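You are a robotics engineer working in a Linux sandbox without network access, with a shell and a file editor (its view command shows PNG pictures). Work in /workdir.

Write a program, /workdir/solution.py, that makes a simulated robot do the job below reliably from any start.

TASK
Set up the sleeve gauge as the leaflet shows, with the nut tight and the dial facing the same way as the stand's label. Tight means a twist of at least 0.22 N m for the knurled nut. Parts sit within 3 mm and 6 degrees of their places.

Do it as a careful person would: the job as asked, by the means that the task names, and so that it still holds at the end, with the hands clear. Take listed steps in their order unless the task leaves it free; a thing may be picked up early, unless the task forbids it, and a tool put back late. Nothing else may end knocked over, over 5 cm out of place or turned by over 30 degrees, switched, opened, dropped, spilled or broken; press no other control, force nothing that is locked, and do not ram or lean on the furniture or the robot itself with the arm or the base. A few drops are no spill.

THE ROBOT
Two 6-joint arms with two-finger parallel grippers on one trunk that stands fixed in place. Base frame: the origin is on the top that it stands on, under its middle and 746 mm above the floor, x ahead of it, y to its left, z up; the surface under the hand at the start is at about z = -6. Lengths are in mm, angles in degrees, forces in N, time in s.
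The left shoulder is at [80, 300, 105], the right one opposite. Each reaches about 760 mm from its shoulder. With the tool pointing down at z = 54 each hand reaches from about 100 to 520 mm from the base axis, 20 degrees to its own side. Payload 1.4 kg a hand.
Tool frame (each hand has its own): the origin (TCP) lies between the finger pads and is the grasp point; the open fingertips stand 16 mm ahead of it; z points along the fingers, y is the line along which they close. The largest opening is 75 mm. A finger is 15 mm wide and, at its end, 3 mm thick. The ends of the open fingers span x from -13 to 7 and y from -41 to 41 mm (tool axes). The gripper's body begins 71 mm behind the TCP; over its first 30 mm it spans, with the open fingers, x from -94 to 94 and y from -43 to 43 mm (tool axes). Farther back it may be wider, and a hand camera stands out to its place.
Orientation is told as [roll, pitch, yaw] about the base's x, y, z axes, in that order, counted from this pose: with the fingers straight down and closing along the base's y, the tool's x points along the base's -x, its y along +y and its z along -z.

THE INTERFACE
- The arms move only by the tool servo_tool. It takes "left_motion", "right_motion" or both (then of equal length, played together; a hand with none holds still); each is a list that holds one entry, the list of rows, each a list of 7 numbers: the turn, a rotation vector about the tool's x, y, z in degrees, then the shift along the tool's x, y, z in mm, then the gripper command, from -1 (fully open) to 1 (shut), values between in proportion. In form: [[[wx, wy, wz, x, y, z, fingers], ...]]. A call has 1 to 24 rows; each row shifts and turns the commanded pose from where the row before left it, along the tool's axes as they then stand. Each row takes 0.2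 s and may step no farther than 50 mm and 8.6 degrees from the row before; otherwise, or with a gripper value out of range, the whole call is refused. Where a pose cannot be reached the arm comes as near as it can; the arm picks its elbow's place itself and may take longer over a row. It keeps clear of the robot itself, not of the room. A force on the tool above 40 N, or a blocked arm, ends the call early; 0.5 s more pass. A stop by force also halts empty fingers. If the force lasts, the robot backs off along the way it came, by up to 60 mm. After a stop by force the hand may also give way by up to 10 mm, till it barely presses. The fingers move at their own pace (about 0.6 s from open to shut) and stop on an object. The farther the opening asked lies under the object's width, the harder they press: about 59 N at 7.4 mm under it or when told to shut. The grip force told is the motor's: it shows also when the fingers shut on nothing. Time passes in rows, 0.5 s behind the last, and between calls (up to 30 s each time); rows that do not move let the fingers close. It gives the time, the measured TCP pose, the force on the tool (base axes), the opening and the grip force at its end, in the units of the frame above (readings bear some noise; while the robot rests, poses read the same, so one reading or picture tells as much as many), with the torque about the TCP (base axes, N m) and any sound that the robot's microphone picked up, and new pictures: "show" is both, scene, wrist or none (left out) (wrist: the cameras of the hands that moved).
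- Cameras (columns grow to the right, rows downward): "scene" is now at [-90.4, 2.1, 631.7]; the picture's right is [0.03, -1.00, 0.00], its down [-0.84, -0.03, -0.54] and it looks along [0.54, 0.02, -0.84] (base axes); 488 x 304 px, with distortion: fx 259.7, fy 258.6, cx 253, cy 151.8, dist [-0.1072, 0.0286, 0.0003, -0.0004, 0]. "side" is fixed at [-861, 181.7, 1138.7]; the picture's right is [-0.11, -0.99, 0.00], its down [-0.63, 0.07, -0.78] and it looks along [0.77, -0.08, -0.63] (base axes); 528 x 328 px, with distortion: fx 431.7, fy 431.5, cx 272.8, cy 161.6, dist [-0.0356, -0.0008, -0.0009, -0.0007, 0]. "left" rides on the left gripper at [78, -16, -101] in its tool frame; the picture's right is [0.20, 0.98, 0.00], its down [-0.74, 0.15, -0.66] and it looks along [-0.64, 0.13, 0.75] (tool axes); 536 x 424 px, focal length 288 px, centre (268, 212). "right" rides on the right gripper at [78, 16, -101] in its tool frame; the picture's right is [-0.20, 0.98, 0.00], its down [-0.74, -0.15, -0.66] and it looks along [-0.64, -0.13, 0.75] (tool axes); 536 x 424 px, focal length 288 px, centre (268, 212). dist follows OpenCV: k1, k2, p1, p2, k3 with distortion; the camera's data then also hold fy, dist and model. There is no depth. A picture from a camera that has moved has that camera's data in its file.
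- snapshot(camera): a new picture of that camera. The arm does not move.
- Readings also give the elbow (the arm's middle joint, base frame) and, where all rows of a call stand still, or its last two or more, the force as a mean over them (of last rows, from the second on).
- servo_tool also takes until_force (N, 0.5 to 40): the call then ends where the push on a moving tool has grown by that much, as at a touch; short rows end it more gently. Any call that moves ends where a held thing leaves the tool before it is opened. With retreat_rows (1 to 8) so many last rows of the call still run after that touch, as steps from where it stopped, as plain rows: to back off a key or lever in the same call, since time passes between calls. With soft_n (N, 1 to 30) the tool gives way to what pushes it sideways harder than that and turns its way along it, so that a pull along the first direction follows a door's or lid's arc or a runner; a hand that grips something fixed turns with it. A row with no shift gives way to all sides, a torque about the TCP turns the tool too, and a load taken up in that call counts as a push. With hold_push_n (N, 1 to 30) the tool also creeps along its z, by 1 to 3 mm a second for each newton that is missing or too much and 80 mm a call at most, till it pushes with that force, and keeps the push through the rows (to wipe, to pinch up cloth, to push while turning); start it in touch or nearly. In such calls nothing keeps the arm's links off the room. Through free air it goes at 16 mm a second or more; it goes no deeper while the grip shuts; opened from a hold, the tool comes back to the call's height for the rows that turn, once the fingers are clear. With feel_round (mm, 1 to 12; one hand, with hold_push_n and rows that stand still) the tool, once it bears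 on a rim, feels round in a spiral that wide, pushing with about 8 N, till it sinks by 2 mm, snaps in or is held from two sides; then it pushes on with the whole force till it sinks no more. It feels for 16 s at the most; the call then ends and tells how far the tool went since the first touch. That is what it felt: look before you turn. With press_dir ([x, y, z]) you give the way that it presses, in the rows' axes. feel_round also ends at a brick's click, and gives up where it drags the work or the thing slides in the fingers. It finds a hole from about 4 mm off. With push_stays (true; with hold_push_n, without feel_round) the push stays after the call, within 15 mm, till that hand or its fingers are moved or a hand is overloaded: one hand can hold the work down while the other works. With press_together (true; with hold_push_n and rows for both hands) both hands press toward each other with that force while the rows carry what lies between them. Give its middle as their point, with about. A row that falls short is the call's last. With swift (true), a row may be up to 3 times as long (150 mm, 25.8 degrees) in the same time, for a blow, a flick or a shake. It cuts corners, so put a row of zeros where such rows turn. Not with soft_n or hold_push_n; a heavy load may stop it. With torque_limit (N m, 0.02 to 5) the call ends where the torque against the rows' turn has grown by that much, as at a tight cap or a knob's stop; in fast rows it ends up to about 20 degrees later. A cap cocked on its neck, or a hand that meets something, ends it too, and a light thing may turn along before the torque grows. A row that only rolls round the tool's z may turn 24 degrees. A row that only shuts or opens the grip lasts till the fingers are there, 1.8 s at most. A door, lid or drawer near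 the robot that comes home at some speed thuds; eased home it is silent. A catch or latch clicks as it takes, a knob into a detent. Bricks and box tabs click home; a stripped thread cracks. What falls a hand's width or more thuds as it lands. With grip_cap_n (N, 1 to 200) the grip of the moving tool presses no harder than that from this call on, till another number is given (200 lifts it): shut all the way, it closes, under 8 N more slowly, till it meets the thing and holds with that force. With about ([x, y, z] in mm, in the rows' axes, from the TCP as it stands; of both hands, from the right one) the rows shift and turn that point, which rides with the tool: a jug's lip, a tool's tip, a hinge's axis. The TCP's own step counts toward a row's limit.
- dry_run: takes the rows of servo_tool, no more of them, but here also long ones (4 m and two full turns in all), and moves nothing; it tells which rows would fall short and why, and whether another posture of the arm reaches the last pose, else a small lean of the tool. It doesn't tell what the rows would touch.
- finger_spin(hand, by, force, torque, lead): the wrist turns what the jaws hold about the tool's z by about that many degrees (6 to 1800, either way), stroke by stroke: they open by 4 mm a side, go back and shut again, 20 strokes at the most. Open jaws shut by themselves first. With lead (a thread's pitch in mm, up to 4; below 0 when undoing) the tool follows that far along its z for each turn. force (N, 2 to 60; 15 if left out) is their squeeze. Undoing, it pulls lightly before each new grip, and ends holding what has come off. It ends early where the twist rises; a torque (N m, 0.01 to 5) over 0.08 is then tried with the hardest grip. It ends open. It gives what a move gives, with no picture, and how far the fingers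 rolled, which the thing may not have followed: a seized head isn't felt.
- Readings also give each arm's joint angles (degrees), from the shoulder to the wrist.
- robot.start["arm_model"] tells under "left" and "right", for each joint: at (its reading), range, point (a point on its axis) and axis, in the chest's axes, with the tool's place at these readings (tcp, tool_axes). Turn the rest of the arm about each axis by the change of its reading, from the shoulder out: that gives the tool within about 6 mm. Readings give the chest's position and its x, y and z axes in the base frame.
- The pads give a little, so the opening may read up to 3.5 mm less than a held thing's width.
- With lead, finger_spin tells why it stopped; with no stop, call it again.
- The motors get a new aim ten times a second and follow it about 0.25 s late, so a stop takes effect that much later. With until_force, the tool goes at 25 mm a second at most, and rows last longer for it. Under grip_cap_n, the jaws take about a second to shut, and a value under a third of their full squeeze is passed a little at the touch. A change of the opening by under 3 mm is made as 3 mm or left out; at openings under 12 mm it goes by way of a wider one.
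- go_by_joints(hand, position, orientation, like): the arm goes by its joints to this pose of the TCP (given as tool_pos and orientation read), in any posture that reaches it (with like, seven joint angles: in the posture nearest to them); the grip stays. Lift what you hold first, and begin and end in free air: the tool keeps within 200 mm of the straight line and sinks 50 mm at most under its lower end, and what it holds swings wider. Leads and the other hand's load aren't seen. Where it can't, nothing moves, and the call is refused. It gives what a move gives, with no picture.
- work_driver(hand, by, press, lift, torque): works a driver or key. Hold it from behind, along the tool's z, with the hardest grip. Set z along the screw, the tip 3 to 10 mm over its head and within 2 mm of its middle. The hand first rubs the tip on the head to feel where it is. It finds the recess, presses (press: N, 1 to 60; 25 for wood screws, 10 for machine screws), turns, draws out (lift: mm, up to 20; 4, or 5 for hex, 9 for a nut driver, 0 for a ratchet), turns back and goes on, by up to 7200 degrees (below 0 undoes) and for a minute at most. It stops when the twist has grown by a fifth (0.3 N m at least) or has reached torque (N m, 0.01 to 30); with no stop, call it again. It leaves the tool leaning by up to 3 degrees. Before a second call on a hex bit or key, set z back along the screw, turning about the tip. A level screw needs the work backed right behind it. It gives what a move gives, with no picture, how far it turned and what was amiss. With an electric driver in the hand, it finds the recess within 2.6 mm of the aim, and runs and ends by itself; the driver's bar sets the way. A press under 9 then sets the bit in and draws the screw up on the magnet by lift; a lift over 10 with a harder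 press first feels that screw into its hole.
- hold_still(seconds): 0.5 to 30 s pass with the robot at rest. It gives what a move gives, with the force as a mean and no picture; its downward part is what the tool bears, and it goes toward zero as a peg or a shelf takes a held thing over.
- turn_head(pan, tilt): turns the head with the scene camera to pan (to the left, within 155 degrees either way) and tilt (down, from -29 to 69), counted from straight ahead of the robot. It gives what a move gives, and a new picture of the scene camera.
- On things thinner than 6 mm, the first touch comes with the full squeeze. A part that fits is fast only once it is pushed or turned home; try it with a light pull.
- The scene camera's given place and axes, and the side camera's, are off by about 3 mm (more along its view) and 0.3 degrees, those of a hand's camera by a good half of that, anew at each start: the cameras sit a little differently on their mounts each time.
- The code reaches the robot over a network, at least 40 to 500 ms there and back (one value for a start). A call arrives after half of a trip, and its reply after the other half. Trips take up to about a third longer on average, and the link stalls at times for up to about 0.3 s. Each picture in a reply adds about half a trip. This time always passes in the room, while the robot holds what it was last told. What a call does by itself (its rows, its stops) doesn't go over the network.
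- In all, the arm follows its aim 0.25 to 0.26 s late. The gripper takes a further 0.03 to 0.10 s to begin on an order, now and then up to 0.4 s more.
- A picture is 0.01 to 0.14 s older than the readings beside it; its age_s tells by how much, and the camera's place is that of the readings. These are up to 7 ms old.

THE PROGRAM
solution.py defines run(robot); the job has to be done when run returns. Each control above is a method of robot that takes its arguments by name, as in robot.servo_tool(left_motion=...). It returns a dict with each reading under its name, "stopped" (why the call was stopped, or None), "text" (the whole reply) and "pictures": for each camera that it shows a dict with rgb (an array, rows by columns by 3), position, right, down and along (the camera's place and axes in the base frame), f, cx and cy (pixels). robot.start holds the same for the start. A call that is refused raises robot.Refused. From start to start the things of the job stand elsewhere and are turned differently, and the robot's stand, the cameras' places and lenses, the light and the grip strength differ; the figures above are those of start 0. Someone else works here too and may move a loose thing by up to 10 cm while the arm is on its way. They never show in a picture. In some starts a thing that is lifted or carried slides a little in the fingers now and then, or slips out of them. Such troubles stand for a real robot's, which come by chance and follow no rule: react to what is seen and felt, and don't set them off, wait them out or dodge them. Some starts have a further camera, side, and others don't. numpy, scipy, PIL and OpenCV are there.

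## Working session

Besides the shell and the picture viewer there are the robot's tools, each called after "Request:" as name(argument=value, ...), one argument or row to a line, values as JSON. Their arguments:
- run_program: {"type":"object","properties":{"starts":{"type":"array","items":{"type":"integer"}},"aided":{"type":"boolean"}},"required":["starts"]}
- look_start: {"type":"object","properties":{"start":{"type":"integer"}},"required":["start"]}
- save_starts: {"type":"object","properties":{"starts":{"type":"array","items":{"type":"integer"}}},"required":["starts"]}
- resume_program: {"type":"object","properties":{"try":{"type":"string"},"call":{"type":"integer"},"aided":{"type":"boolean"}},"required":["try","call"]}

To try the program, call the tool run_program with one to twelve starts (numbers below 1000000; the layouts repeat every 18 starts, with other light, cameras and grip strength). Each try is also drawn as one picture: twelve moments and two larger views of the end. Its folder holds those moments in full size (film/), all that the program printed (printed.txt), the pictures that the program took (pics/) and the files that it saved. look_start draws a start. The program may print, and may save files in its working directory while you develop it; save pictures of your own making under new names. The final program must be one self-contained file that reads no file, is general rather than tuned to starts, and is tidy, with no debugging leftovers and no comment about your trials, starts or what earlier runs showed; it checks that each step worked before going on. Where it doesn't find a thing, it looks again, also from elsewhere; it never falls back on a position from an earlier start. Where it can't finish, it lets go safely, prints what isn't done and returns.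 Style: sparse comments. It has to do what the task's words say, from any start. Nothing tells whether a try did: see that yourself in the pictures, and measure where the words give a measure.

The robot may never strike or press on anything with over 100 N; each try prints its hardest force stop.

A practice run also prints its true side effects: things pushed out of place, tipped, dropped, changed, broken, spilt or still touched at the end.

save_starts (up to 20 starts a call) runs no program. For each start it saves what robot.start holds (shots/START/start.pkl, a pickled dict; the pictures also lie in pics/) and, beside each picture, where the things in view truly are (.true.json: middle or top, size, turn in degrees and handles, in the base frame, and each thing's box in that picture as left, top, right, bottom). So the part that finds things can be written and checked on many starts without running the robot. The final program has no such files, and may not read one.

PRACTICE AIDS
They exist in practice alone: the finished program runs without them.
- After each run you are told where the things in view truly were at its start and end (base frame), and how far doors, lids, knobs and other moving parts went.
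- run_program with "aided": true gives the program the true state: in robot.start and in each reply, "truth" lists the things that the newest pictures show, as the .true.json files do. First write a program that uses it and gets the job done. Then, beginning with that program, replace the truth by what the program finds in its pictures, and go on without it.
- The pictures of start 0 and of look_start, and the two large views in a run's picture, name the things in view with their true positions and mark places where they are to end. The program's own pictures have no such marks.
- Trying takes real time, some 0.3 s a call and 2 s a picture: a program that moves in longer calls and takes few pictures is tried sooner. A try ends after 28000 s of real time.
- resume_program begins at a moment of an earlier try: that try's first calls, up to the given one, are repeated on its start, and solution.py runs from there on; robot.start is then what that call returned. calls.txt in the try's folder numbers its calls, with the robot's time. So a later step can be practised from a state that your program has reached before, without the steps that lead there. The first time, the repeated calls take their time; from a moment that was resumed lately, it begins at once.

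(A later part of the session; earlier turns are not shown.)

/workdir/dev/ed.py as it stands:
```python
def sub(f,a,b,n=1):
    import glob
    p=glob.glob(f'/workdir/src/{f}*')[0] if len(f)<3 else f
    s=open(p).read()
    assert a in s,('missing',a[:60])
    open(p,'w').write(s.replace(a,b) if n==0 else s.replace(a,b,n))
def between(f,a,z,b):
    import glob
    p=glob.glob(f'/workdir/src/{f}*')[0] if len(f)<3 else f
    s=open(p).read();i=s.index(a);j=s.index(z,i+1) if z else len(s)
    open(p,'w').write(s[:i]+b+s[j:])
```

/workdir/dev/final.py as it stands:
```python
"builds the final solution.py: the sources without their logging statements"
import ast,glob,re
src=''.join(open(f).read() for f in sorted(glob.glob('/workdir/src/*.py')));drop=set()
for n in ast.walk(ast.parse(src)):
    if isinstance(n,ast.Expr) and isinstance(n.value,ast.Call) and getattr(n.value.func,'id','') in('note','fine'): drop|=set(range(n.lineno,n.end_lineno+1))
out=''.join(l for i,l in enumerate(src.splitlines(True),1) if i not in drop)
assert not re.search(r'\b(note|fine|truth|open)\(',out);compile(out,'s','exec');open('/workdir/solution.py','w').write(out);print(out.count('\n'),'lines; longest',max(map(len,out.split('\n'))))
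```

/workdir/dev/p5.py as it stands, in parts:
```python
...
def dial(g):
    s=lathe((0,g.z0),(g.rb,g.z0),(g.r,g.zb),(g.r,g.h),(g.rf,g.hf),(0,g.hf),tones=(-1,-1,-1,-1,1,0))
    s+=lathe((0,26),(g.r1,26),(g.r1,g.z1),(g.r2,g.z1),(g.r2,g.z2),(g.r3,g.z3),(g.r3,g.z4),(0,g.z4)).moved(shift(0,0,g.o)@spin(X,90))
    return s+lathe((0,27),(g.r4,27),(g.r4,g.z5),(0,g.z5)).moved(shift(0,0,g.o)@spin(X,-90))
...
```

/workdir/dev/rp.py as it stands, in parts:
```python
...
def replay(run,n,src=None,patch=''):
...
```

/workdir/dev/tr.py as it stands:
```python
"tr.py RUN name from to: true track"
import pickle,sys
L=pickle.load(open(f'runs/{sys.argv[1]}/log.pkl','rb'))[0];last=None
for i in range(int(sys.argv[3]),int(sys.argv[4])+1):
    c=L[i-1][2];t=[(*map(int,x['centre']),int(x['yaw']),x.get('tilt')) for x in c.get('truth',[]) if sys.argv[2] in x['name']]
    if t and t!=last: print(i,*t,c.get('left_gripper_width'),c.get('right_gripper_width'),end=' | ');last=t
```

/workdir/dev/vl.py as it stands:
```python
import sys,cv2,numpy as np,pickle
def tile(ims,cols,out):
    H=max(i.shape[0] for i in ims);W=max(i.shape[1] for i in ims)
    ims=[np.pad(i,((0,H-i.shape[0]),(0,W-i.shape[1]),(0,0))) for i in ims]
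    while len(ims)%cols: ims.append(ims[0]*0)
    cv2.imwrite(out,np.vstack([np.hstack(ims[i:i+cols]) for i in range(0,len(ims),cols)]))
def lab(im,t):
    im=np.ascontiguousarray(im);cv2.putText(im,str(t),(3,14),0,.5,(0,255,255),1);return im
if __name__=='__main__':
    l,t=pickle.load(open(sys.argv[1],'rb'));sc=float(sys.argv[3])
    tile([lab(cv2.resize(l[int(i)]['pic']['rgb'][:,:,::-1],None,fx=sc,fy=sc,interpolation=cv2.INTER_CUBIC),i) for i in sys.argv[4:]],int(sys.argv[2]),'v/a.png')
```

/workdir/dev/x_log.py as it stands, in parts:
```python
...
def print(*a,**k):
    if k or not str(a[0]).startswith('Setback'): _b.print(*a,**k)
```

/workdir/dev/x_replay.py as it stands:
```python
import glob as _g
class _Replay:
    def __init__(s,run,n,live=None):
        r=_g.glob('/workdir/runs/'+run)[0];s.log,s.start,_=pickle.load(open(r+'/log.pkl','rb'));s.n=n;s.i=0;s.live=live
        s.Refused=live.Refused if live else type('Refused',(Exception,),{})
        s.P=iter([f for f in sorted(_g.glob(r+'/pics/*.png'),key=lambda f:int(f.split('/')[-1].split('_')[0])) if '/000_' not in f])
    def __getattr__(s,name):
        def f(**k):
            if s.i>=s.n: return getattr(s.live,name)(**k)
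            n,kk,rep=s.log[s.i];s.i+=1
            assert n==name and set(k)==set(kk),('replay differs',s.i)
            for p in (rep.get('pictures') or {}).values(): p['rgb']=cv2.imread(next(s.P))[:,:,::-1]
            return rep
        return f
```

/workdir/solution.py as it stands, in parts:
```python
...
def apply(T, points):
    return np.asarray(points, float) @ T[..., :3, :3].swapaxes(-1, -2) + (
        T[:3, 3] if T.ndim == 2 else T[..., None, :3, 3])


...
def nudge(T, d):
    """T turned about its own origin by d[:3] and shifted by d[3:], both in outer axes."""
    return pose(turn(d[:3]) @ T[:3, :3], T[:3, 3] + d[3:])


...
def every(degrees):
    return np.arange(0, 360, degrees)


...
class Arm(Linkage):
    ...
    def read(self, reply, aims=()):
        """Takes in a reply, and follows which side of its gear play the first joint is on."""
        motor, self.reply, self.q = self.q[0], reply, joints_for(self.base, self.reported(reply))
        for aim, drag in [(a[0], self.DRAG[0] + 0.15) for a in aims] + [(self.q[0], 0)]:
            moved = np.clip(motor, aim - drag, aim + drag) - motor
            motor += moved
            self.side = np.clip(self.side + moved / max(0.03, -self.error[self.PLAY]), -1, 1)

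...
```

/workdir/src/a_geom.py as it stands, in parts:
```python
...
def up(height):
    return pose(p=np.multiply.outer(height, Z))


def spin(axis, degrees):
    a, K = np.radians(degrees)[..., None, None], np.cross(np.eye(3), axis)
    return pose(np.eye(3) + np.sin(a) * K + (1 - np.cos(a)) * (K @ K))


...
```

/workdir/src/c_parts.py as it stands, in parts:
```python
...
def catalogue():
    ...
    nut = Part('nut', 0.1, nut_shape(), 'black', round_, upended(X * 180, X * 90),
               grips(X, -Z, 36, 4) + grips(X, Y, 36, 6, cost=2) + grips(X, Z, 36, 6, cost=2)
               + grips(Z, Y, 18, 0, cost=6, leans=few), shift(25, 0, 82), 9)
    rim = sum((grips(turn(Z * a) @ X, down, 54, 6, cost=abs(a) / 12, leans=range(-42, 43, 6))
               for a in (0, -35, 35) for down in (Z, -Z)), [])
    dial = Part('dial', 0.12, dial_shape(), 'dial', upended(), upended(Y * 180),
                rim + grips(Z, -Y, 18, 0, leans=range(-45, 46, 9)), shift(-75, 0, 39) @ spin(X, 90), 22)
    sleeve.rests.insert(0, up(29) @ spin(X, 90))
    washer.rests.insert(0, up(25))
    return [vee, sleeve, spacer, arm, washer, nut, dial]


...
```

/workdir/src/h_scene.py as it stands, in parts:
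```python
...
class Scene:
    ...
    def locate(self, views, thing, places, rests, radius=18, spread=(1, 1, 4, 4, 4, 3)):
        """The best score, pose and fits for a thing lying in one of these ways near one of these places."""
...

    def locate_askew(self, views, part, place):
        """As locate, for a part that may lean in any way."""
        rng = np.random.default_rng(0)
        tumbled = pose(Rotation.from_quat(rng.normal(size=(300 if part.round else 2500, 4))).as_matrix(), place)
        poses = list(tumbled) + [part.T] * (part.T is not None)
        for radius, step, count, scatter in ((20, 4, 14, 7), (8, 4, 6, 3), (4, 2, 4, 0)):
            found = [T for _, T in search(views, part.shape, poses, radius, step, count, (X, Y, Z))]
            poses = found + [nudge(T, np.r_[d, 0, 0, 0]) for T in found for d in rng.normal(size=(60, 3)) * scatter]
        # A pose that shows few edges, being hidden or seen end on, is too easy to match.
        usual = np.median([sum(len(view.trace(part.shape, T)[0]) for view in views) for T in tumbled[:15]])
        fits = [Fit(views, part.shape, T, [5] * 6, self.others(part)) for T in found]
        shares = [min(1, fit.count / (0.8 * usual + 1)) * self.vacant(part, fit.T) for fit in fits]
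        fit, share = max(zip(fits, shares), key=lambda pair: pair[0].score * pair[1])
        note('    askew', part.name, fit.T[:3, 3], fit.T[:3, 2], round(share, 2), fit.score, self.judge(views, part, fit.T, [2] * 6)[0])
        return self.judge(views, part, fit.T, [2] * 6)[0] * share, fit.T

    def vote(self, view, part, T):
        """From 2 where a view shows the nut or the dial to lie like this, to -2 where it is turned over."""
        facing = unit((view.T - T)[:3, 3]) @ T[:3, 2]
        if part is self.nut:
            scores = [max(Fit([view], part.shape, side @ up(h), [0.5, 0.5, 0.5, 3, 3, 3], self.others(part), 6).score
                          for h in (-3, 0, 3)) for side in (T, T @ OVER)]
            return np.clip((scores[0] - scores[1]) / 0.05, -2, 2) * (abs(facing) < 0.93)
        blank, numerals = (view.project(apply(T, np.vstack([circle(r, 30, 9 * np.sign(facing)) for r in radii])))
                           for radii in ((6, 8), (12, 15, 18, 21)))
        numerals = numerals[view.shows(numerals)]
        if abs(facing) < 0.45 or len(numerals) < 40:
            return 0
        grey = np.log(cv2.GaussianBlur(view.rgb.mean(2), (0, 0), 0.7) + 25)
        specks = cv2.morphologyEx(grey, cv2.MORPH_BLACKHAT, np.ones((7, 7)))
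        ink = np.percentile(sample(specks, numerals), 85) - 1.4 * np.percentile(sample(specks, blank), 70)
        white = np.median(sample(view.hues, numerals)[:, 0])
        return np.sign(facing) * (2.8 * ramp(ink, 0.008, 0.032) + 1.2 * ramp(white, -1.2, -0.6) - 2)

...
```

Request:
run_program(
  starts=[428,429,430,431],
)

```text
start 428: the program ran to its end; ended at 1227 s after 809 calls; force stops 0; side effects: none; picture: runs/051_start428/film.png
truly, at the start (base frame, mm): vee block middle [202.0, -180.0, 10.0], turned -15.0 degrees; test sleeve middle [545.0, 90.0, 24.0], turned -75.0 degrees; brass spacer middle [287.0, 39.0, 23.0], turned -87.0 degrees; gauge arm middle [254.0, -422.0, 1.0], turned -14.0 degrees; thick washer middle [469.0, -391.0, 20.0], turned -74.0 degrees; dial gauge middle [98.0, -163.0, 4.0], turned -142.0 degrees; knurled nut middle [419.0, -204.0, 4.0], turned -74.0 degrees; sleeve rest middle [545.0, 90.0, 6.0], turned -75.0 degrees; dial holder middle [458.0, -353.0, 10.0], turned -74.0 degrees
truly, at the end (base frame, mm): vee block middle [324.0, -111.0, 32.0], turned -101.0 degrees; test sleeve middle [324.0, -111.0, 50.0], turned -101.0 degrees; brass spacer middle [310.0, -184.0, 45.0], turned -85.0 degrees; gauge arm middle [313.0, -172.0, 78.0], turned -101.0 degrees; thick washer middle [309.0, -185.0, 87.0], turned 47.0 degrees; dial gauge middle [324.0, -111.0, 108.0], turned -100.0 degrees; knurled nut middle [310.0, -184.0, 99.0], turned -85.0 degrees; dial holder middle [458.0, -353.0, 10.0], turned -75.0 degrees
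Setback: the right arm stopped in row 6 (right hand): the held thing left the tool; the commanded pose is now the measured one
The gauge is set up.

start 429: the program ran to its end; ended at 1427 s after 865 calls; force stops 0; side effects: none; picture: runs/051_start429/film.png
truly, at the start (base frame, mm): vee block middle [394.0, 293.0, 7.0], turned 89.0 degrees; test sleeve middle [411.0, 366.0, 20.0], turned -108.0 degrees; brass spacer middle [471.0, 466.0, 19.0], turned 173.0 degrees; gauge arm middle [171.0, -113.0, -2.0], turned -71.0 degrees; thick washer middle [429.0, -152.0, 17.0], turned -94.0 degrees; dial gauge middle [204.0, 70.0, 1.0], turned -53.0 degrees; knurled nut middle [235.0, 187.0, 1.0], turned 144.0 degrees; sleeve rest middle [411.0, 366.0, 3.0], turned -108.0 degrees; dial holder middle [432.0, -112.0, 7.0], turned -94.0 degrees; leaflet middle [725.0, 145.0, 124.0], turned -96.0 degrees
truly, at the end (base frame, mm): vee block middle [369.0, 164.0, 29.0], turned 75.0 degrees; test sleeve middle [369.0, 164.0, 46.0], turned -105.0 degrees; brass spacer middle [349.0, 91.0, 41.0], turned 62.0 degrees; gauge arm middle [353.0, 103.0, 75.0], turned -105.0 degrees; thick washer middle [350.0, 92.0, 84.0], turned -88.0 degrees; dial gauge middle [370.0, 163.0, 104.0], turned -106.0 degrees; knurled nut middle [350.0, 92.0, 96.0], turned -175.0 degrees; sleeve rest middle [411.0, 366.0, 3.0], turned -108.0 degrees; dial holder middle [431.0, -112.0, 7.0], turned -95.0 degrees
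Setback: the left arm stopped in row 6 (left hand): the held thing left the tool; the commanded pose is now the measured one
The gauge is set up.

start 430: the program ran to its end; ended at 1592 s after 861 calls; force stops 0; side effects: none; picture: runs/051_start430/film.png
truly, at the start (base frame, mm): vee block middle [352.0, 193.0, 14.0], turned 161.0 degrees; test sleeve middle [532.0, 256.0, 28.0], turned -72.0 degrees; brass spacer middle [267.0, 165.0, 27.0], turned 102.0 degrees; gauge arm middle [295.0, -221.0, 5.0], turned -87.0 degrees; thick washer middle [424.0, -229.0, 24.0], turned -103.0 degrees; dial gauge middle [494.0, 95.0, 8.0], turned -121.0 degrees; knurled nut middle [189.0, 4.0, 8.0], turned 99.0 degrees; dial holder middle [433.0, -190.0, 14.0], turned -103.0 degrees; sleeve rest middle [532.0, 256.0, 10.0], turned -72.0 degrees; leaflet middle [647.0, -156.0, 132.0], turned -106.0 degrees
truly, at the end (base frame, mm): vee block middle [327.0, 56.0, 36.0], turned 75.0 degrees; test sleeve middle [328.0, 56.0, 54.0], turned -105.0 degrees; brass spacer middle [309.0, -16.0, 49.0], turned 100.0 degrees; gauge arm middle [313.0, -4.0, 82.0], turned -105.0 degrees; thick washer middle [310.0, -16.0, 91.0], turned -111.0 degrees; dial gauge middle [329.0, 57.0, 111.0], turned -106.0 degrees; knurled nut middle [309.0, -16.0, 103.0], turned 123.0 degrees; dial holder middle [434.0, -190.0, 14.0], turned -103.0 degrees; sleeve rest middle [532.0, 257.0, 10.0], turned -72.0 degrees
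Setback: the dial is not where it was seen
The gauge is set up.

start 431: the program ran to its end; ended at 1385 s after 808 calls; force stops 0; side effects: none; picture: runs/051_start431/film.png
truly, at the start (base frame, mm): vee block middle [148.0, 54.0, 15.0], turned 90.0 degrees; test sleeve middle [437.0, 317.0, 28.0], turned -115.0 degrees; brass spacer middle [322.0, 170.0, 27.0], turned -165.0 degrees; gauge arm middle [486.0, 2.0, 6.0], turned 72.0 degrees; thick washer middle [382.0, -280.0, 25.0], turned -97.0 degrees; dial gauge middle [179.0, -138.0, 9.0], turned -165.0 degrees; knurled nut middle [531.0, -202.0, 9.0], turned -36.0 degrees; sleeve rest middle [437.0, 317.0, 11.0], turned -115.0 degrees; dial holder middle [387.0, -240.0, 15.0], turned -97.0 degrees; leaflet middle [669.0, 126.0, 132.0], turned -73.0 degrees
truly, at the end (base frame, mm): vee block middle [319.0, 47.0, 37.0], turned 104.0 degrees; test sleeve middle [321.0, 48.0, 54.0], turned -76.0 degrees; brass spacer middle [339.0, -26.0, 49.0], turned 178.0 degrees; gauge arm middle [335.0, -13.0, 83.0], turned -76.0 degrees; thick washer middle [338.0, -26.0, 92.0], turned 9.0 degrees; dial gauge middle [320.0, 47.0, 112.0], turned -76.0 degrees; knurled nut middle [338.0, -26.0, 104.0], turned 40.0 degrees; sleeve rest middle [437.0, 316.0, 11.0], turned -115.0 degrees; dial holder middle [387.0, -240.0, 15.0], turned -97.0 degrees
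The gauge is set up.
```

```bash
cd /workdir && ls runs/049_start420 && sed -n '600,612p' runs/049_start420/calls.txt | cut -c1-400
```

```text
calls.txt
film
film.png
pics
printed.txt
solution.py
600 970.1 s servo_tool
601 971.7 s servo_tool
602 972.7 s servo_tool
603 974.3 s servo_tool
604 978.0 s servo_tool
605 981.8 s servo_tool
606 983.0 s servo_tool
607 985.0 s servo_tool
608 986.6 s servo_tool
609 988.1 s servo_tool
610 989.6 s servo_tool
611 991.1 s servo_tool
612 992.7 s servo_tool
```

```bash
cd /workdir; python dev/tr.py 047_start13 "dial gauge" 1 1520; echo; dev/n 047_start13 | grep -E "lead dial|askew dial|== dial|votes dial|plan dial" | cut -c1-120; cat dev/pv.py
```

```text
1 (181, -50, 17, 64, 63) 75.0 75.0 | 619 (181, -50, 17, 65, 63) 75.0 32.8 | 627 (182, -51, 17, 66, 64) 75.0 32.8 | 628 (182, -50, 17, 67, 63) 75.0 32.8 | 680 (182, -51, 17, 67, 64) 75.0 32.8 | 681 (182, -51, 17, 67, 63) 75.0 32.8 | 682 (182, -51, 17, 68, 63) 75.0 32.8 | 765 (182, -51, 17, 67, 63) 75.0 32.6 | 767 (183, -51, 17, 68, 63) 75.0 32.6 | 819 (183, -51, 18, 67, 64) 75.0 32.6 | 822 (183, -51, 17, 68, 64) 75.0 32.6 | 824 (183, -51, 17, 68, 63) 75.0 32.6 | 826 (183, -51, 17, 67, 63) 75.0 32.6 | 827 (183, -51, 17, 68, 63) 75.0 32.6 | 829 (183, -51, 17, 69, 63) 75.0 32.6 | 884 (183, -51, 17, 69, 62) 75.0 32.8 | 885 (184, -51, 17, 69, 62) 75.0 32.6 | 886 (183, -51, 17, 69, 62) 75.0 32.8 | 887 (184, -51, 17, 69, 62) 75.0 32.8 | 889 (184, -50, 17, 68, 62) 75.0 32.8 | 891 (184, -51, 17, 68, 63) 75.0 32.8 | 892 (184, -51, 17, 69, 63) 75.0 32.8 | 1509 (186, -52, 18, 71, 63) 75.0 17.6 | 1511 (185, -54, 66, 71, 63) 75.0 17.6 | 1512 (185, -54, 67, 71, 63) 75.0 17.6 | 1514 (210, 10, 161, -36, 33) 75.0 17.6 | 1515 (75, 133, 5, 179, 90) 75.0 25.6 | 1516 (76, 132, 4, 179, 90) 75.0 0.0 | 
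[167/43] askew dial [176.1 -56.3 26.9] [0.9 -0.5 0.] 0 0.4656834196892337 0.6475412728696706
[167/43] lead dial [183 -60 20.] 0.16 0.16 True
[178/46] askew dial [74.4 429.8 48.] [0 0.9 -0.5] 1 0.1118430266536261 0.04741869241696085
[178/46] lead dial [48 456 20.] 0.02 0.02 True
[188/49] askew dial [700.7 221.1 9.6] [-0.1 -1 0.3] 0.0 0.21542341453309075 0.08809524031005228
[188/49] lead dial [684 243 20.] 0.02 0.02 True
[198/52] askew dial [108.5 -331.3 55.] [1 -0.1 -0.2] 0.93 0.2803744080817583 0.30644023637215095
[198/52] lead dial [132 -357 20.] 0.21 0.21 False
[211/55] askew dial [400.5 -272.6 8.7] [-0.8 0.6 -0.2] 0.0 0.25313982614015146 0.20306496251952616
[211/55] lead dial [394 -249 25.] 0.06 0.06 True
[221/58] askew dial [368.8 -197.2 56.8] [-0.7 -0.5 -0.4] 0.85 0.17991570894531791 0.06548182276571533
[221/58] lead dial [354 -198 45.] -0.02 -0.02 False
[231/61] askew dial [210.5 58.1 0.8] [1 0 0.2] 0.0 0.3069016487350438 0.2412640511613466
[231/61] lead dial [220 54 37.] -0.08 -0.08 False
[241/64] askew dial [307.2 62.3 15.2] [1 0.1 0.2] 0.0 0.2937848488086407 0.3232945753797546
[241/64] lead dial [295 65 37.] -0.08 -0.08 False
[251/67] askew dial [212.4 13.1 29.5] [1 0 0.3] 0.95 0.17029197892029607 0.10795932218589584
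[251/67] lead dial [230 -15 37.] 0.02 0.02 False
[261/70] askew dial [310.9 24.3 48.2] [-1 -0.1 -0.2] 0.96 0.2587118391486956 0.18985015630601057
[261/70] lead dial [305 -4 37.] 0.10 0.10 False
[271/73] askew dial [232.3 -96.4 8.3] [1 0.1 0.2] 0.0 0.2384215678757055 0.2705058878415078
[271/73] lead dial [239 -74 37.] -0.08 -0.08 False
[281/76] askew dial [330.2 -78.6 -1.] [-1 0 -0.] 0.0 0.30692738070294645 0.43112483032790877
[281/76] lead dial [314 -63 37.] -0.08 -0.08 False
[1406/172] == dial
[1484/193] askew dial [180.3 -58.6 26.7] [0.9 -0.4 0.] 1 0.6641124934045345 0.6973724230187025
[1484/193] lead dial [186 -63 20.] 0.62 0.62 False
[1494/195] votes dial [0 0 2 1.7]
[1494/195] plan dial right grasp 192 site 232 cost 14.6 pick 1.0 put 1.8
[1534/201] askew dial [215.1 33 4.2] [0.9 0.2 0.3] 0.0 0.16128657789576298 0.09006474480165377
[1534/201] lead dial [204 8 20.] -0.08 -0.08 False
[1561/207] askew dial [216.3 28.2 10.3] [-0.9 -0.3 -0.3] 0.0 0.17785815888394824 0.10637259516009576
[1561/207] lead dial [204 8 20.] -0.08 -0.08 False
[1588/213] askew dial [217.3 34.3 10.7] [0.9 0.3 0.3] 0.0 0.2157720443978501 0.10720007395211822
[1588/213] lead dial [204 8 20.] -0.08 -0.08 False
[1612/218] askew dial [75.2 123.8 11.] [0 0 1.] 1 0.5281929087336645 0.6559164112946869
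[1612/218] lead dial [73 124 9.] 0.58 0.58 True
[1612/218] votes dial [2 2.]
[1612/218] plan dial right grasp 36 site 75 cost 15.7 pick 1.2 put 0.6
[1653/224] lead dial [279 -330 9.] 0.76 0.76 True
[1653/224] votes dial [2 2.]
[1653/224] plan dial right grasp 30 site 1 cost 9.8 pick 2.6 put 3.2
[1719/233] votes dial [0 0 2 2.]
"pv.py run cols scale [crop x0,y0,x1,y1] n...  -> v/a.png with fit overlays"
import sys,glob,cv2,pickle,numpy as np
sys.path[:0]=['/workdir/dev']
from vl import tile,lab
r=glob.glob(f'/workdir/runs/{sys.argv[1]}')[0];cols=int(sys.argv[2]);sc=float(sys.argv[3])
F=pickle.load(open(r+'/log.pkl','rb'))[2];P=[f for f in sorted(glob.glob(r+'/pics/*.png'),key=lambda f:int(f.split('/')[-1].split('_')[0])) if '/000_' not in f]
ims=[];c=(0,0,536,424);ov=True
for a in sys.argv[4:]:
    if a=='raw': ov=not ov;continue
    if ',' in a: c=tuple(map(int,a.split(',')));continue
    im=cv2.resize(cv2.imread(P[int(a)-1])[c[1]:c[3],c[0]:c[2]],None,fx=sc,fy=sc,interpolation=cv2.INTER_CUBIC if sc>1 else cv2.INTER_AREA)
    for k,(s,uv) in enumerate(F.get(int(a),{}).values() if ov else []):
        for u in ((uv-c[:2]+.5)*sc-.5).round().astype(int):
            if 0<=u[0]<im.shape[1] and 0<=u[1]<im.shape[0]: im[u[1],u[0]]=[(0,255,0),(255,0,255),(0,255,255),(255,255,0)][k%4]
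    ims.append(lab(im,a))
tile(ims,cols,'/workdir/v/a.png')
```

```bash
cd /workdir && python - <<'E'
import sys;sys.path.insert(0,'dev')
from ed import *
sub('c',"""    washer.rests.insert(0, up(25))
""","""    washer.rests.insert(0, up(25))
    dial.rests += list(up(26.6) @ spin(X, 90) @ spin(Z, (-63, 63)))  # on its rim and the stem's tip
""")
E
dev/b; cat dev/rp.py; python dev/pv.py 047_start13 3 0.8 41 42 43
```

```text
"offline replay helper: job=replay(run,ncalls) runs the run's own solution.py"
import sys,glob,os
def replay(run,n,src=None,patch=''):
    r=glob.glob('/workdir/runs/'+run)[0];G={};os.makedirs('/tmp/rp%d'%os.getpid(),exist_ok=True);os.chdir('/tmp/rp%d'%os.getpid())
    code=open(src or r+'/solution.py').read().split('import glob as _g')[0]
    exec(compile(code+open('/workdir/dev/x_replay.py').read()+patch,'sol','exec'),G)
    class Done(BaseException): pass
    class Live:
        Refused=type('Refused',(Exception,),{})
        def __getattr__(s,k): raise Done
    init=G['Scene'].__init__
    def I(s,robot): G['job']=s;init(s,robot)
    G['Scene'].__init__=I
    R=G['_Replay'](run,n,Live());R.n=min(n,len(R.log));G['R']=R
    try: G['run'](R)
    except Done: pass
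    G['notes']=open('notes.txt').read();os.chdir('/workdir');return G
```

View /workdir/v/a.png

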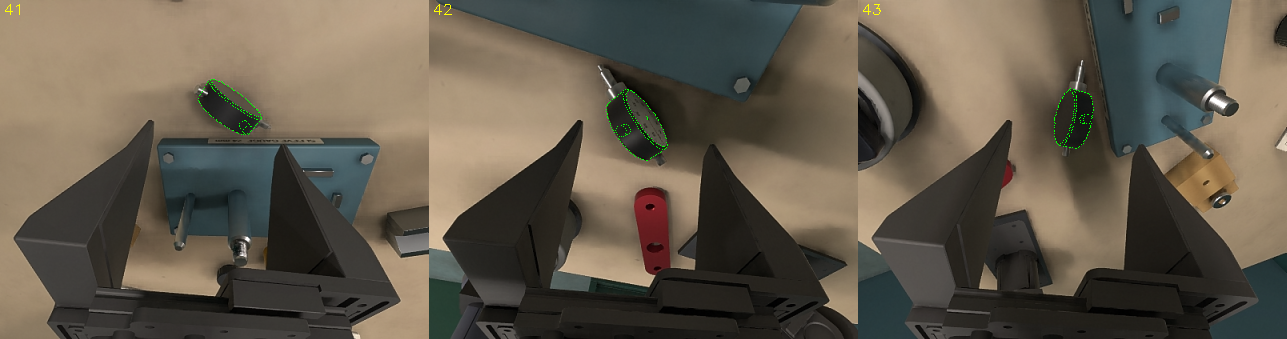

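```bash
cd /workdir && python - <<'E'
import sys;sys.path.insert(0,'dev')
from ed import *
sub('h',"""            poses = found + [nudge(T, np.r_[d, 0, 0, 0]) for T in found for d in rng.normal(size=(60, 3)) * scatter]
""","""            poses = found + [nudge(T, np.r_[d, 0, 0, 0]) for T in found for d in rng.normal(size=(60, 3)) * scatter]
            poses += list(found[0] @ spin(Z, every(6)))
            poses = [T for T in poses if apply(T, part.shape.corners)[:, 2].min() > -4 - radius / 2] or poses
""")
E
dev/b; cat > /tmp/t.py <<'E'
import sys;sys.path.insert(0,'/workdir/dev')
from rp import *
G=replay('047_start13',167,'/workdir/runs/047_start13/solution.py');job=G['job'];np=G['np']
import re
src=open('/workdir/src/h_scene.py').read()
i=src.index('    def locate_askew');j=src.index('    def vote')
exec('class N:\n'+src[i:j],G);G['note']=lambda *a:print(*a)
v=job.views[-3:];print([w.n for w in v]);d=job.dial;place=np.array([183,-60,20.])
print(G['N'].locate_askew(job,v,d,place))
d.rests+=list(G['up'](26.6)@G['spin'](G['X'],90)@G['spin'](G['Z'],(-63,63)))
print(job.locate(v[:2],d,[place*[1,1,0]],d.rests,24)[:2])
E
OMP_NUM_THREADS=1 timeout 550 python /tmp/t.py
```

```text
[41, 42, 43]
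    askew dial [176.  -56.4  26.5] [ 0.9 -0.4  0. ] 1 0.5268492802200716 0.6762215371243641
(np.float64(0.6762215371243641), array([[  0.2,  -0.4,   0.9, 176. ],
       [  0.4,  -0.8,  -0.4, -56.4],
       [  0.9,   0.4,   0. ,  26.5],
       [  0. ,   0. ,   0. ,   1. ]]))
    dial [176. -56.  27.] 62 match joint 0.54 n 2 = 0.58
    dial [176. -56.  27.] -118 match joint 0.49 n 2 = 0.43
    dial [176. -56.  27.] 62 match joint 0.37 n 2 = 0.38
    dial [176. -55.  27.] -120 match joint 0.27 n 2 = 0.26
    dial [177. -58.   9.] 151 match joint 0.19 n 2 = 0.16
(np.float64(0.5822302733350163), array([[  0.2,  -0.4,   0.9, 175.5],
       [  0.4,  -0.8,  -0.5, -56.2],
       [  0.9,   0.5,   0. ,  26.6],
       [  0. ,   0. ,   0. ,   1. ]]))
```

```bash
cd /workdir && dev/b; python -c "import solution"; rm -f notes.txt; python -c "print([(n,n%18) for n in (445,7213,88001,123457,654321,777777,31337,900001,246810,13579)])"
```

```text
[(445, 13), (7213, 13), (88001, 17), (123457, 13), (654321, 3), (777777, 15), (31337, 17), (900001, 1), (246810, 12), (13579, 7)]
```

Request:
run_program(
  starts=[445,7213,88001,123457,654321],
  aided=true,
)

```text
start 445: the program ran to its end; ended at 1768 s after 943 calls; force stops 0; side effects: none; picture: runs/052_start445/film.png
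truly, at the start (base frame, mm): vee block middle [290.0, 181.0, 7.0], turned -156.0 degrees; test sleeve middle [246.0, 312.0, 21.0], turned -109.0 degrees; brass spacer middle [371.0, 36.0, 20.0], turned 19.0 degrees; gauge arm middle [34.0, -144.0, -2.0], turned -149.0 degrees; thick washer middle [402.0, -257.0, 17.0], turned -52.0 degrees; dial gauge middle [181.0, -50.0, 14.0], turned 64.0 degrees; knurled nut middle [421.0, -19.0, 1.0], turned -22.0 degrees; dial holder middle [377.0, -225.0, 7.0], turned -52.0 degrees; sleeve rest middle [246.0, 312.0, 3.0], turned -109.0 degrees; leaflet middle [610.0, 7.0, 125.0], turned -97.0 degrees
truly, at the end (base frame, mm): vee block middle [261.0, 39.0, 29.0], turned -81.0 degrees; test sleeve middle [261.0, 39.0, 47.0], turned -81.0 degrees; brass spacer middle [272.0, -35.0, 42.0], turned 48.0 degrees; gauge arm middle [271.0, -22.0, 75.0], turned -82.0 degrees; thick washer middle [272.0, -34.0, 84.0], turned 61.0 degrees; dial gauge middle [263.0, 40.0, 104.0], turned -82.0 degrees; knurled nut middle [272.0, -35.0, 96.0], turned 49.0 degrees; sleeve rest middle [246.0, 313.0, 3.0], turned -109.0 degrees; dial holder middle [376.0, -226.0, 7.0], turned -53.0 degrees
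The gauge is set up.

start 7213: the program ran to its end; ended at 1712 s after 931 calls; force stops 0; side effects: none; picture: runs/052_start7213/film.png
truly, at the start (base frame, mm): vee block middle [290.0, 181.0, 15.0], turned -156.0 degrees; test sleeve middle [246.0, 312.0, 29.0], turned -109.0 degrees; brass spacer middle [371.0, 36.0, 27.0], turned 19.0 degrees; gauge arm middle [34.0, -144.0, 6.0], turned -149.0 degrees; thick washer middle [402.0, -257.0, 25.0], turned -52.0 degrees; dial gauge middle [181.0, -50.0, 22.0], turned 64.0 degrees; knurled nut middle [421.0, -19.0, 9.0], turned -22.0 degrees; dial holder middle [377.0, -225.0, 15.0], turned -52.0 degrees; sleeve rest middle [246.0, 312.0, 11.0], turned -109.0 degrees; leaflet middle [610.0, 7.0, 132.0], turned -97.0 degrees
truly, at the end (base frame, mm): vee block middle [261.0, 39.0, 37.0], turned -82.0 degrees; test sleeve middle [261.0, 39.0, 54.0], turned -82.0 degrees; brass spacer middle [273.0, -35.0, 49.0], turned 8.0 degrees; gauge arm middle [271.0, -22.0, 83.0], turned -82.0 degrees; thick washer middle [273.0, -35.0, 92.0], turned 79.0 degrees; dial gauge middle [261.0, 40.0, 112.0], turned -81.0 degrees; knurled nut middle [272.0, -35.0, 104.0], turned 20.0 degrees; sleeve rest middle [246.0, 312.0, 11.0], turned -109.0 degrees; dial holder middle [377.0, -225.0, 15.0], turned -52.0 degrees
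The gauge is set up.

start 88001: the program ran to its end; ended at 1374 s after 839 calls; force stops 0; side effects: none; picture: runs/052_start88001/film.png
truly, at the start (base frame, mm): vee block middle [148.0, 54.0, 9.0], turned 90.0 degrees; test sleeve middle [437.0, 317.0, 23.0], turned -115.0 degrees; brass spacer middle [322.0, 170.0, 21.0], turned -165.0 degrees; gauge arm middle [486.0, 2.0, 0.0], turned 72.0 degrees; thick washer middle [382.0, -280.0, 19.0], turned -97.0 degrees; dial gauge middle [179.0, -138.0, 3.0], turned -165.0 degrees; knurled nut middle [531.0, -202.0, 3.0], turned -36.0 degrees; sleeve rest middle [437.0, 317.0, 5.0], turned -115.0 degrees; dial holder middle [387.0, -240.0, 9.0], turned -97.0 degrees; leaflet middle [669.0, 126.0, 127.0], turned -73.0 degrees
truly, at the end (base frame, mm): vee block middle [320.0, 47.0, 31.0], turned 105.0 degrees; test sleeve middle [319.0, 47.0, 49.0], turned -75.0 degrees; brass spacer middle [339.0, -26.0, 43.0], turned 163.0 degrees; gauge arm middle [335.0, -14.0, 77.0], turned -76.0 degrees; thick washer middle [339.0, -25.0, 86.0], turned 13.0 degrees; dial gauge middle [319.0, 47.0, 106.0], turned -77.0 degrees; knurled nut middle [338.0, -26.0, 98.0], turned 30.0 degrees; sleeve rest middle [437.0, 316.0, 5.0], turned -115.0 degrees; dial holder middle [387.0, -240.0, 9.0], turned -97.0 degrees
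The gauge is set up.

start 123457: the program ran to its end; ended at 1818 s after 1086 calls; force stops 0; side effects: none; picture: runs/052_start123457/film.png
truly, at the start (base frame, mm): vee block middle [290.0, 181.0, 8.0], turned -156.0 degrees; test sleeve middle [246.0, 312.0, 22.0], turned -109.0 degrees; brass spacer middle [371.0, 36.0, 21.0], turned 19.0 degrees; gauge arm middle [34.0, -144.0, -1.0], turned -149.0 degrees; thick washer middle [402.0, -257.0, 18.0], turned -52.0 degrees; dial gauge middle [181.0, -50.0, 16.0], turned 64.0 degrees; knurled nut middle [421.0, -19.0, 2.0], turned -22.0 degrees; dial holder middle [377.0, -225.0, 8.0], turned -52.0 degrees; sleeve rest middle [246.0, 312.0, 4.0], turned -109.0 degrees; leaflet middle [610.0, 7.0, 126.0], turned -97.0 degrees
truly, at the end (base frame, mm): vee block middle [261.0, 39.0, 30.0], turned -82.0 degrees; test sleeve middle [262.0, 39.0, 48.0], turned -82.0 degrees; brass spacer middle [273.0, -35.0, 43.0], turned 6.0 degrees; gauge arm middle [271.0, -22.0, 76.0], turned -82.0 degrees; thick washer middle [273.0, -35.0, 85.0], turned 45.0 degrees; dial gauge middle [262.0, 40.0, 106.0], turned -82.0 degrees; knurled nut middle [272.0, -35.0, 97.0], turned 35.0 degrees; sleeve rest middle [246.0, 312.0, 4.0], turned -109.0 degrees; dial holder middle [377.0, -225.0, 8.0], turned -52.0 degrees
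The gauge is set up.

start 654321: the program ran to its end; ended at 1148 s after 799 calls; force stops 0; side effects: none; picture: runs/052_start654321/film.png
truly, at the start (base frame, mm): vee block middle [533.0, 299.0, 6.0], turned -2.0 degrees; test sleeve middle [346.0, 218.0, 20.0], turned -136.0 degrees; brass spacer middle [467.0, -49.0, 18.0], turned 49.0 degrees; gauge arm middle [229.0, -332.0, -3.0], turned 17.0 degrees; thick washer middle [375.0, -241.0, 16.0], turned -108.0 degrees; dial gauge middle [427.0, 69.0, 0.0], turned -148.0 degrees; knurled nut middle [179.0, 127.0, 0.0], turned -15.0 degrees; sleeve rest middle [346.0, 218.0, 2.0], turned -136.0 degrees; dial holder middle [387.0, -203.0, 6.0], turned -108.0 degrees; leaflet middle [619.0, -142.0, 124.0], turned -109.0 degrees
truly, at the end (base frame, mm): vee block middle [303.0, 40.0, 28.0], turned -102.0 degrees; test sleeve middle [303.0, 40.0, 46.0], turned -102.0 degrees; brass spacer middle [287.0, -33.0, 40.0], turned 68.0 degrees; gauge arm middle [290.0, -20.0, 74.0], turned -103.0 degrees; dial gauge middle [304.0, 41.0, 103.0], turned -103.0 degrees; knurled nut middle [287.0, -33.0, 95.0], turned -1.0 degrees; sleeve rest middle [346.0, 218.0, 2.0], turned -136.0 degrees; dial holder middle [387.0, -203.0, 6.0], turned -108.0 degrees
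The gauge is set up.
```

```bash
cd /workdir; dev/s 052; for s in 445 7213 123457; do dev/n 052_start$s | grep -E "lead dial|votes dial|plan dial|== dial|BLOCKED" | cut -c1-100 | tr '\n' ';'; echo; done
```

```text
445 a |vee:L |sle:L |spa:R |gau:R |was:R |nut:aR(180,t6.0) |dia:aRsL [943/132] cpu213
7213  |vee:L |sle:L |spa:L |gau:R |was:R |nut:R(165,t6.0) |dia:RsL [931/125] cpu131
88001  |vee:L |sle:L |spa:L |gau:LsL |was:R |nut:R(155,t30.0) |dia:R [839/97] cpu102
123457 a |vee:L!66!aaL!76!aL |sle:L |spa:R |gau:R |was:R |nut:R(180,t6.0) |dia:aRsL [1086/159] cpu310
654321  |vee:L |sle:L |spa:R |gau:RsR |was:R |nut:R(180,t12.0) |dia:R [799/98] cpu105
123457 [275/66] left slip;123457 [329/76] left slip;123457 [716/132] pull 145 1.3;445 [578/105] pull 150 1.1;654321 [516/83] pull 155 1.6;7213 [550/99] pull 130 1.5;88001 [517/83] pull 110 1.6;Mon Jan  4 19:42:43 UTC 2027
[172/43] lead dial [177 -58 27.] 0.48 0.48 False;[183/45] votes dial [0 0 2 1.7];[786/107] == dial;[802/112] lead dial [178 -57 20.] 0.49 0.49 False;[809/114] votes dial [0 0 1.8 2.];[809/114] plan dial right grasp 192 site 232 cost 14.8 pick 1.2 put 1.9;[871/121] lead dial [262 39 122.] 0.63 0.63 True;[882/123] votes dial [0 0 2 2.];[882/123] plan dial left grasp 197 site 1 cost 4.7 pick 0.3 put 0.4;[938/132] votes dial [0 0 2 2.];
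[171/42] lead dial [176 -57 27.] 0.55 0.55 True;[181/44] votes dial [0 0 2 1.4];[783/101] == dial;[795/105] lead dial [176 -57 27.] 0.67 0.67 True;[803/107] votes dial [0 0 1.3 2.];[803/107] plan dial right grasp 192 site 232 cost 14.8 pick 1.2 put 1.8;[864/114] lead dial [261 40 122.] 0.70 0.70 True;[875/116] votes dial [0 0 2 2.];[875/116] plan dial left grasp 198 site 1 cost 4.8 pick 0.4 put 0.4;[926/125] votes dial [0 0 2 2.];
[233/59] lead dial [177 -58 27.] 0.46 0.46 False;[245/61] votes dial [0 0 2 1.8];[928/134] == dial;[944/139] lead dial [176 -56 20.] 0.49 0.49 False;[951/141] votes dial [0 0 2 1.7];[951/141] plan dial right grasp 192 site 196 cost 15.0 pick 1.4 put 1.9;[1010/148] lead dial [261 39 122.] 0.65 0.65 True;[1021/150] votes dial [0 0 2 2.];[1021/150] plan dial left grasp 197 site 1 cost 4.7 pick 0.3 put 0.4;[1081/159] votes dial [0 0 2 2.];
```

```bash
cd /workdir && dev/n 052_start123457 | sed -n '1,/^\[245/p' | grep -E "lead|askew|leaflet|votes| dial " | cut -c1-110 | tail -32; dev/n 052_start445 | grep -E "^\[(16[0-9]|17[0-2]|79[0-9]|80[0-2])/" | cut -c1-110
```

```text
[52/14] leaflet 16.968004939705136 0.3094613845269176 [0 0 -6.7 -0.5 -13.4 -0.]
[161/40] lead washer [402 -257 25.] 0.65 0.65 True
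[233/59] askew dial [176.3 -56.1 27.4] [0.9 -0.4 0.] 1 0.4739507329486457 0.5423242101475249
[233/59] lead dial [177 -58 27.] 0.46 0.46 False
[245/61] votes dial [0 0 2 1.8]
[172/43] askew dial [178.2 -57.3 27.7] [0.9 -0.4 0.] 1 0.5090171045906793 0.5624956976544278
[172/43] lead dial [177 -58 27.] 0.48 0.48 False
[791/109] sight stand 0.72 n275 [0.2 0 -0.1 0.1 0.1 0.6] 
[791/109] sight stand 0.67 n306 [0.3 0.1 0.1 0.4 0.4 0.4] 
[791/109] seated gauge arm 0.68 n454 [-0.6 0.4 0.7 0.] 0.75 [0.9 -4.9 -0.5 0.5 0.7 0.]
[802/112] askew dial [177.3 -57.8 26.6] [0.9 -0.5 0.] 1 0.5246868797741218 0.5712462436722084
[802/112] lead dial [178 -57 20.] 0.49 0.49 False
```

```bash
cd /workdir && python dev/final.py && python dev/un.py; python -c "import solution"; cp solution.py dev/final_053.py; diff dev/final_048.py solution.py; python -c "print([(n,n%18) for n in (777777,900001,246810,13579,600011,  310013,420016,530018,640024,750030)])"
```

```text
1984 lines; longest 120
unused def run 1977
412a413
>     dial.rests += list(up(26.6) @ spin(X, 90) @ spin(Z, (-63, 63)))  # on its rim and the stem's tip
1472a1474,1475
>             poses += list(found[0] @ spin(Z, every(6)))
>             poses = [T for T in poses if apply(T, part.shape.corners)[:, 2].min() > -4 - radius / 2] or poses
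[(777777, 15), (900001, 1), (246810, 12), (13579, 7), (600011, 17), (310013, 17), (420016, 4), (530018, 8), (640024, 16), (750030, 6)]
```

Request:
run_program(
  starts=[777777,900001,246810,13579,180011],
)

```text
start 777777: the program ran to its end; ended at 1433 s after 825 calls; force stops 0; side effects: none; picture: runs/053_start777777/film.png
truly, at the start (base frame, mm): vee block middle [394.0, 293.0, 12.0], turned 89.0 degrees; test sleeve middle [411.0, 366.0, 25.0], turned -108.0 degrees; brass spacer middle [471.0, 466.0, 24.0], turned 173.0 degrees; gauge arm middle [171.0, -113.0, 3.0], turned -71.0 degrees; thick washer middle [429.0, -152.0, 22.0], turned -94.0 degrees; dial gauge middle [204.0, 70.0, 6.0], turned -53.0 degrees; knurled nut middle [235.0, 187.0, 6.0], turned 144.0 degrees; sleeve rest middle [411.0, 366.0, 8.0], turned -108.0 degrees; dial holder middle [432.0, -112.0, 12.0], turned -94.0 degrees; leaflet middle [725.0, 145.0, 129.0], turned -96.0 degrees
truly, at the end (base frame, mm): vee block middle [368.0, 164.0, 34.0], turned 75.0 degrees; test sleeve middle [369.0, 164.0, 51.0], turned -105.0 degrees; brass spacer middle [349.0, 91.0, 46.0], turned 60.0 degrees; gauge arm middle [353.0, 103.0, 80.0], turned -105.0 degrees; thick washer middle [350.0, 92.0, 89.0], turned -130.0 degrees; dial gauge middle [368.0, 164.0, 109.0], turned -105.0 degrees; knurled nut middle [350.0, 92.0, 101.0], turned -177.0 degrees; sleeve rest middle [411.0, 366.0, 8.0], turned -108.0 degrees; dial holder middle [432.0, -112.0, 12.0], turned -94.0 degrees
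Setback: the left arm stopped in row 5 (left hand): the held thing left the tool; the commanded pose is now the measured one
The gauge is set up.

start 900001: the program ran to its end; ended at 1233 s after 812 calls; force stops 0; side effects: none; picture: runs/053_start900001/film.png
truly, at the start (base frame, mm): vee block middle [151.0, -7.0, 10.0], turned 123.0 degrees; test sleeve middle [260.0, 383.0, 24.0], turned -95.0 degrees; brass spacer middle [280.0, 213.0, 23.0], turned -66.0 degrees; gauge arm middle [144.0, -155.0, 1.0], turned 109.0 degrees; thick washer middle [355.0, -251.0, 20.0], turned -95.0 degrees; dial gauge middle [426.0, 20.0, 4.0], turned 89.0 degrees; knurled nut middle [432.0, 141.0, 4.0], turned 36.0 degrees; dial holder middle [358.0, -211.0, 10.0], turned -95.0 degrees; sleeve rest middle [260.0, 383.0, 6.0], turned -95.0 degrees; leaflet middle [622.0, 92.0, 128.0], turned -89.0 degrees
truly, at the end (base frame, mm): vee block middle [249.0, 114.0, 32.0], turned 99.0 degrees; test sleeve middle [249.0, 114.0, 50.0], turned -81.0 degrees; brass spacer middle [260.0, 40.0, 45.0], turned -100.0 degrees; gauge arm middle [258.0, 53.0, 78.0], turned -81.0 degrees; thick washer middle [261.0, 41.0, 87.0], turned -105.0 degrees; dial gauge middle [249.0, 114.0, 107.0], turned -81.0 degrees; knurled nut middle [260.0, 40.0, 99.0], turned 60.0 degrees; sleeve rest middle [260.0, 382.0, 6.0], turned -95.0 degrees; dial holder middle [358.0, -211.0, 10.0], turned -95.0 degrees
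The gauge is set up.

start 246810: the program ran to its end; ended at 1591 s after 901 calls; force stops 0; side effects: none; picture: runs/053_start246810/film.png
truly, at the start (base frame, mm): vee block middle [148.0, 257.0, 9.0], turned -2.0 degrees; test sleeve middle [401.0, 244.0, 23.0], turned -102.0 degrees; brass spacer middle [236.0, 201.0, 22.0], turned -52.0 degrees; gauge arm middle [206.0, -151.0, 0.0], turned 16.0 degrees; thick washer middle [471.0, -240.0, 19.0], turned -65.0 degrees; dial gauge middle [598.0, -253.0, 3.0], turned -99.0 degrees; knurled nut middle [505.0, -57.0, 3.0], turned -161.0 degrees; sleeve rest middle [401.0, 244.0, 5.0], turned -102.0 degrees; dial holder middle [454.0, -204.0, 9.0], turned -65.0 degrees; leaflet middle [702.0, 53.0, 127.0], turned -85.0 degrees
truly, at the end (base frame, mm): vee block middle [319.0, 105.0, 31.0], turned 99.0 degrees; test sleeve middle [319.0, 106.0, 49.0], turned -81.0 degrees; brass spacer middle [331.0, 32.0, 44.0], turned -75.0 degrees; gauge arm middle [329.0, 44.0, 77.0], turned -81.0 degrees; thick washer middle [332.0, 32.0, 86.0], turned 56.0 degrees; dial gauge middle [319.0, 106.0, 106.0], turned -81.0 degrees; knurled nut middle [331.0, 32.0, 98.0], turned -113.0 degrees; sleeve rest middle [403.0, 242.0, 5.0], turned -102.0 degrees; dial holder middle [454.0, -204.0, 9.0], turned -65.0 degrees
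Setback: the vee block cannot be taken where it lies
The gauge is set up.

start 13579: the program ran to its end; ended at 1380 s after 817 calls; force stops 0; side effects: none; picture: runs/053_start13579/film.png
truly, at the start (base frame, mm): vee block middle [328.0, 175.0, 14.0], turned 143.0 degrees; test sleeve middle [154.0, 231.0, 28.0], turned -22.0 degrees; brass spacer middle [535.0, -51.0, 26.0], turned 35.0 degrees; gauge arm middle [405.0, -298.0, 5.0], turned 108.0 degrees; thick washer middle [512.0, -298.0, 24.0], turned -70.0 degrees; dial gauge middle [285.0, -370.0, 8.0], turned -36.0 degrees; knurled nut middle [531.0, -149.0, 8.0], turned 107.0 degrees; dial holder middle [498.0, -260.0, 14.0], turned -70.0 degrees; sleeve rest middle [154.0, 231.0, 10.0], turned -22.0 degrees; leaflet middle [644.0, 97.0, 131.0], turned -63.0 degrees
truly, at the end (base frame, mm): vee block middle [282.0, -7.0, 36.0], turned -60.0 degrees; test sleeve middle [282.0, -7.0, 53.0], turned 120.0 degrees; brass spacer middle [320.0, -72.0, 48.0], turned -2.0 degrees; gauge arm middle [313.0, -62.0, 82.0], turned -60.0 degrees; dial gauge middle [281.0, -8.0, 111.0], turned -60.0 degrees; knurled nut middle [320.0, -72.0, 103.0], turned 178.0 degrees; sleeve rest middle [153.0, 231.0, 10.0], turned -22.0 degrees; dial holder middle [498.0, -260.0, 14.0], turned -70.0 degrees
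Setback: the gauge arm is not where it was seen
The gauge is set up.

start 180011: the program ran to its end; ended at 1118 s after 748 calls; force stops 0; side effects: none; picture: runs/053_start180011/film.png
truly, at the start (base frame, mm): vee block middle [84.0, -124.0, 10.0], turned -142.0 degrees; test sleeve middle [198.0, -96.0, 23.0], turned -134.0 degrees; brass spacer middle [366.0, -164.0, 22.0], turned 31.0 degrees; gauge arm middle [114.0, -481.0, 1.0], turned -170.0 degrees; thick washer middle [231.0, -603.0, 20.0], turned -105.0 degrees; dial gauge middle [389.0, -279.0, 4.0], turned -8.0 degrees; knurled nut middle [344.0, -387.0, 4.0], turned -178.0 degrees; leaflet middle [568.0, -318.0, 127.0], turned -104.0 degrees; sleeve rest middle [198.0, -96.0, 6.0], turned -134.0 degrees; dial holder middle [241.0, -564.0, 10.0], turned -105.0 degrees
truly, at the end (base frame, mm): vee block middle [250.0, -225.0, 32.0], turned 76.0 degrees; test sleeve middle [251.0, -225.0, 49.0], turned 76.0 degrees; brass spacer middle [233.0, -297.0, 44.0], turned 54.0 degrees; gauge arm middle [235.0, -285.0, 78.0], turned -103.0 degrees; thick washer middle [233.0, -297.0, 86.0], turned -49.0 degrees; dial gauge middle [249.0, -224.0, 107.0], turned -103.0 degrees; knurled nut middle [233.0, -297.0, 98.0], turned -82.0 degrees; dial holder middle [241.0, -564.0, 10.0], turned -105.0 degrees; sleeve rest middle [198.0, -96.0, 6.0], turned -134.0 degrees; leaflet middle [568.0, -318.0, 127.0], turned -104.0 degrees
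The gauge is set up.
```

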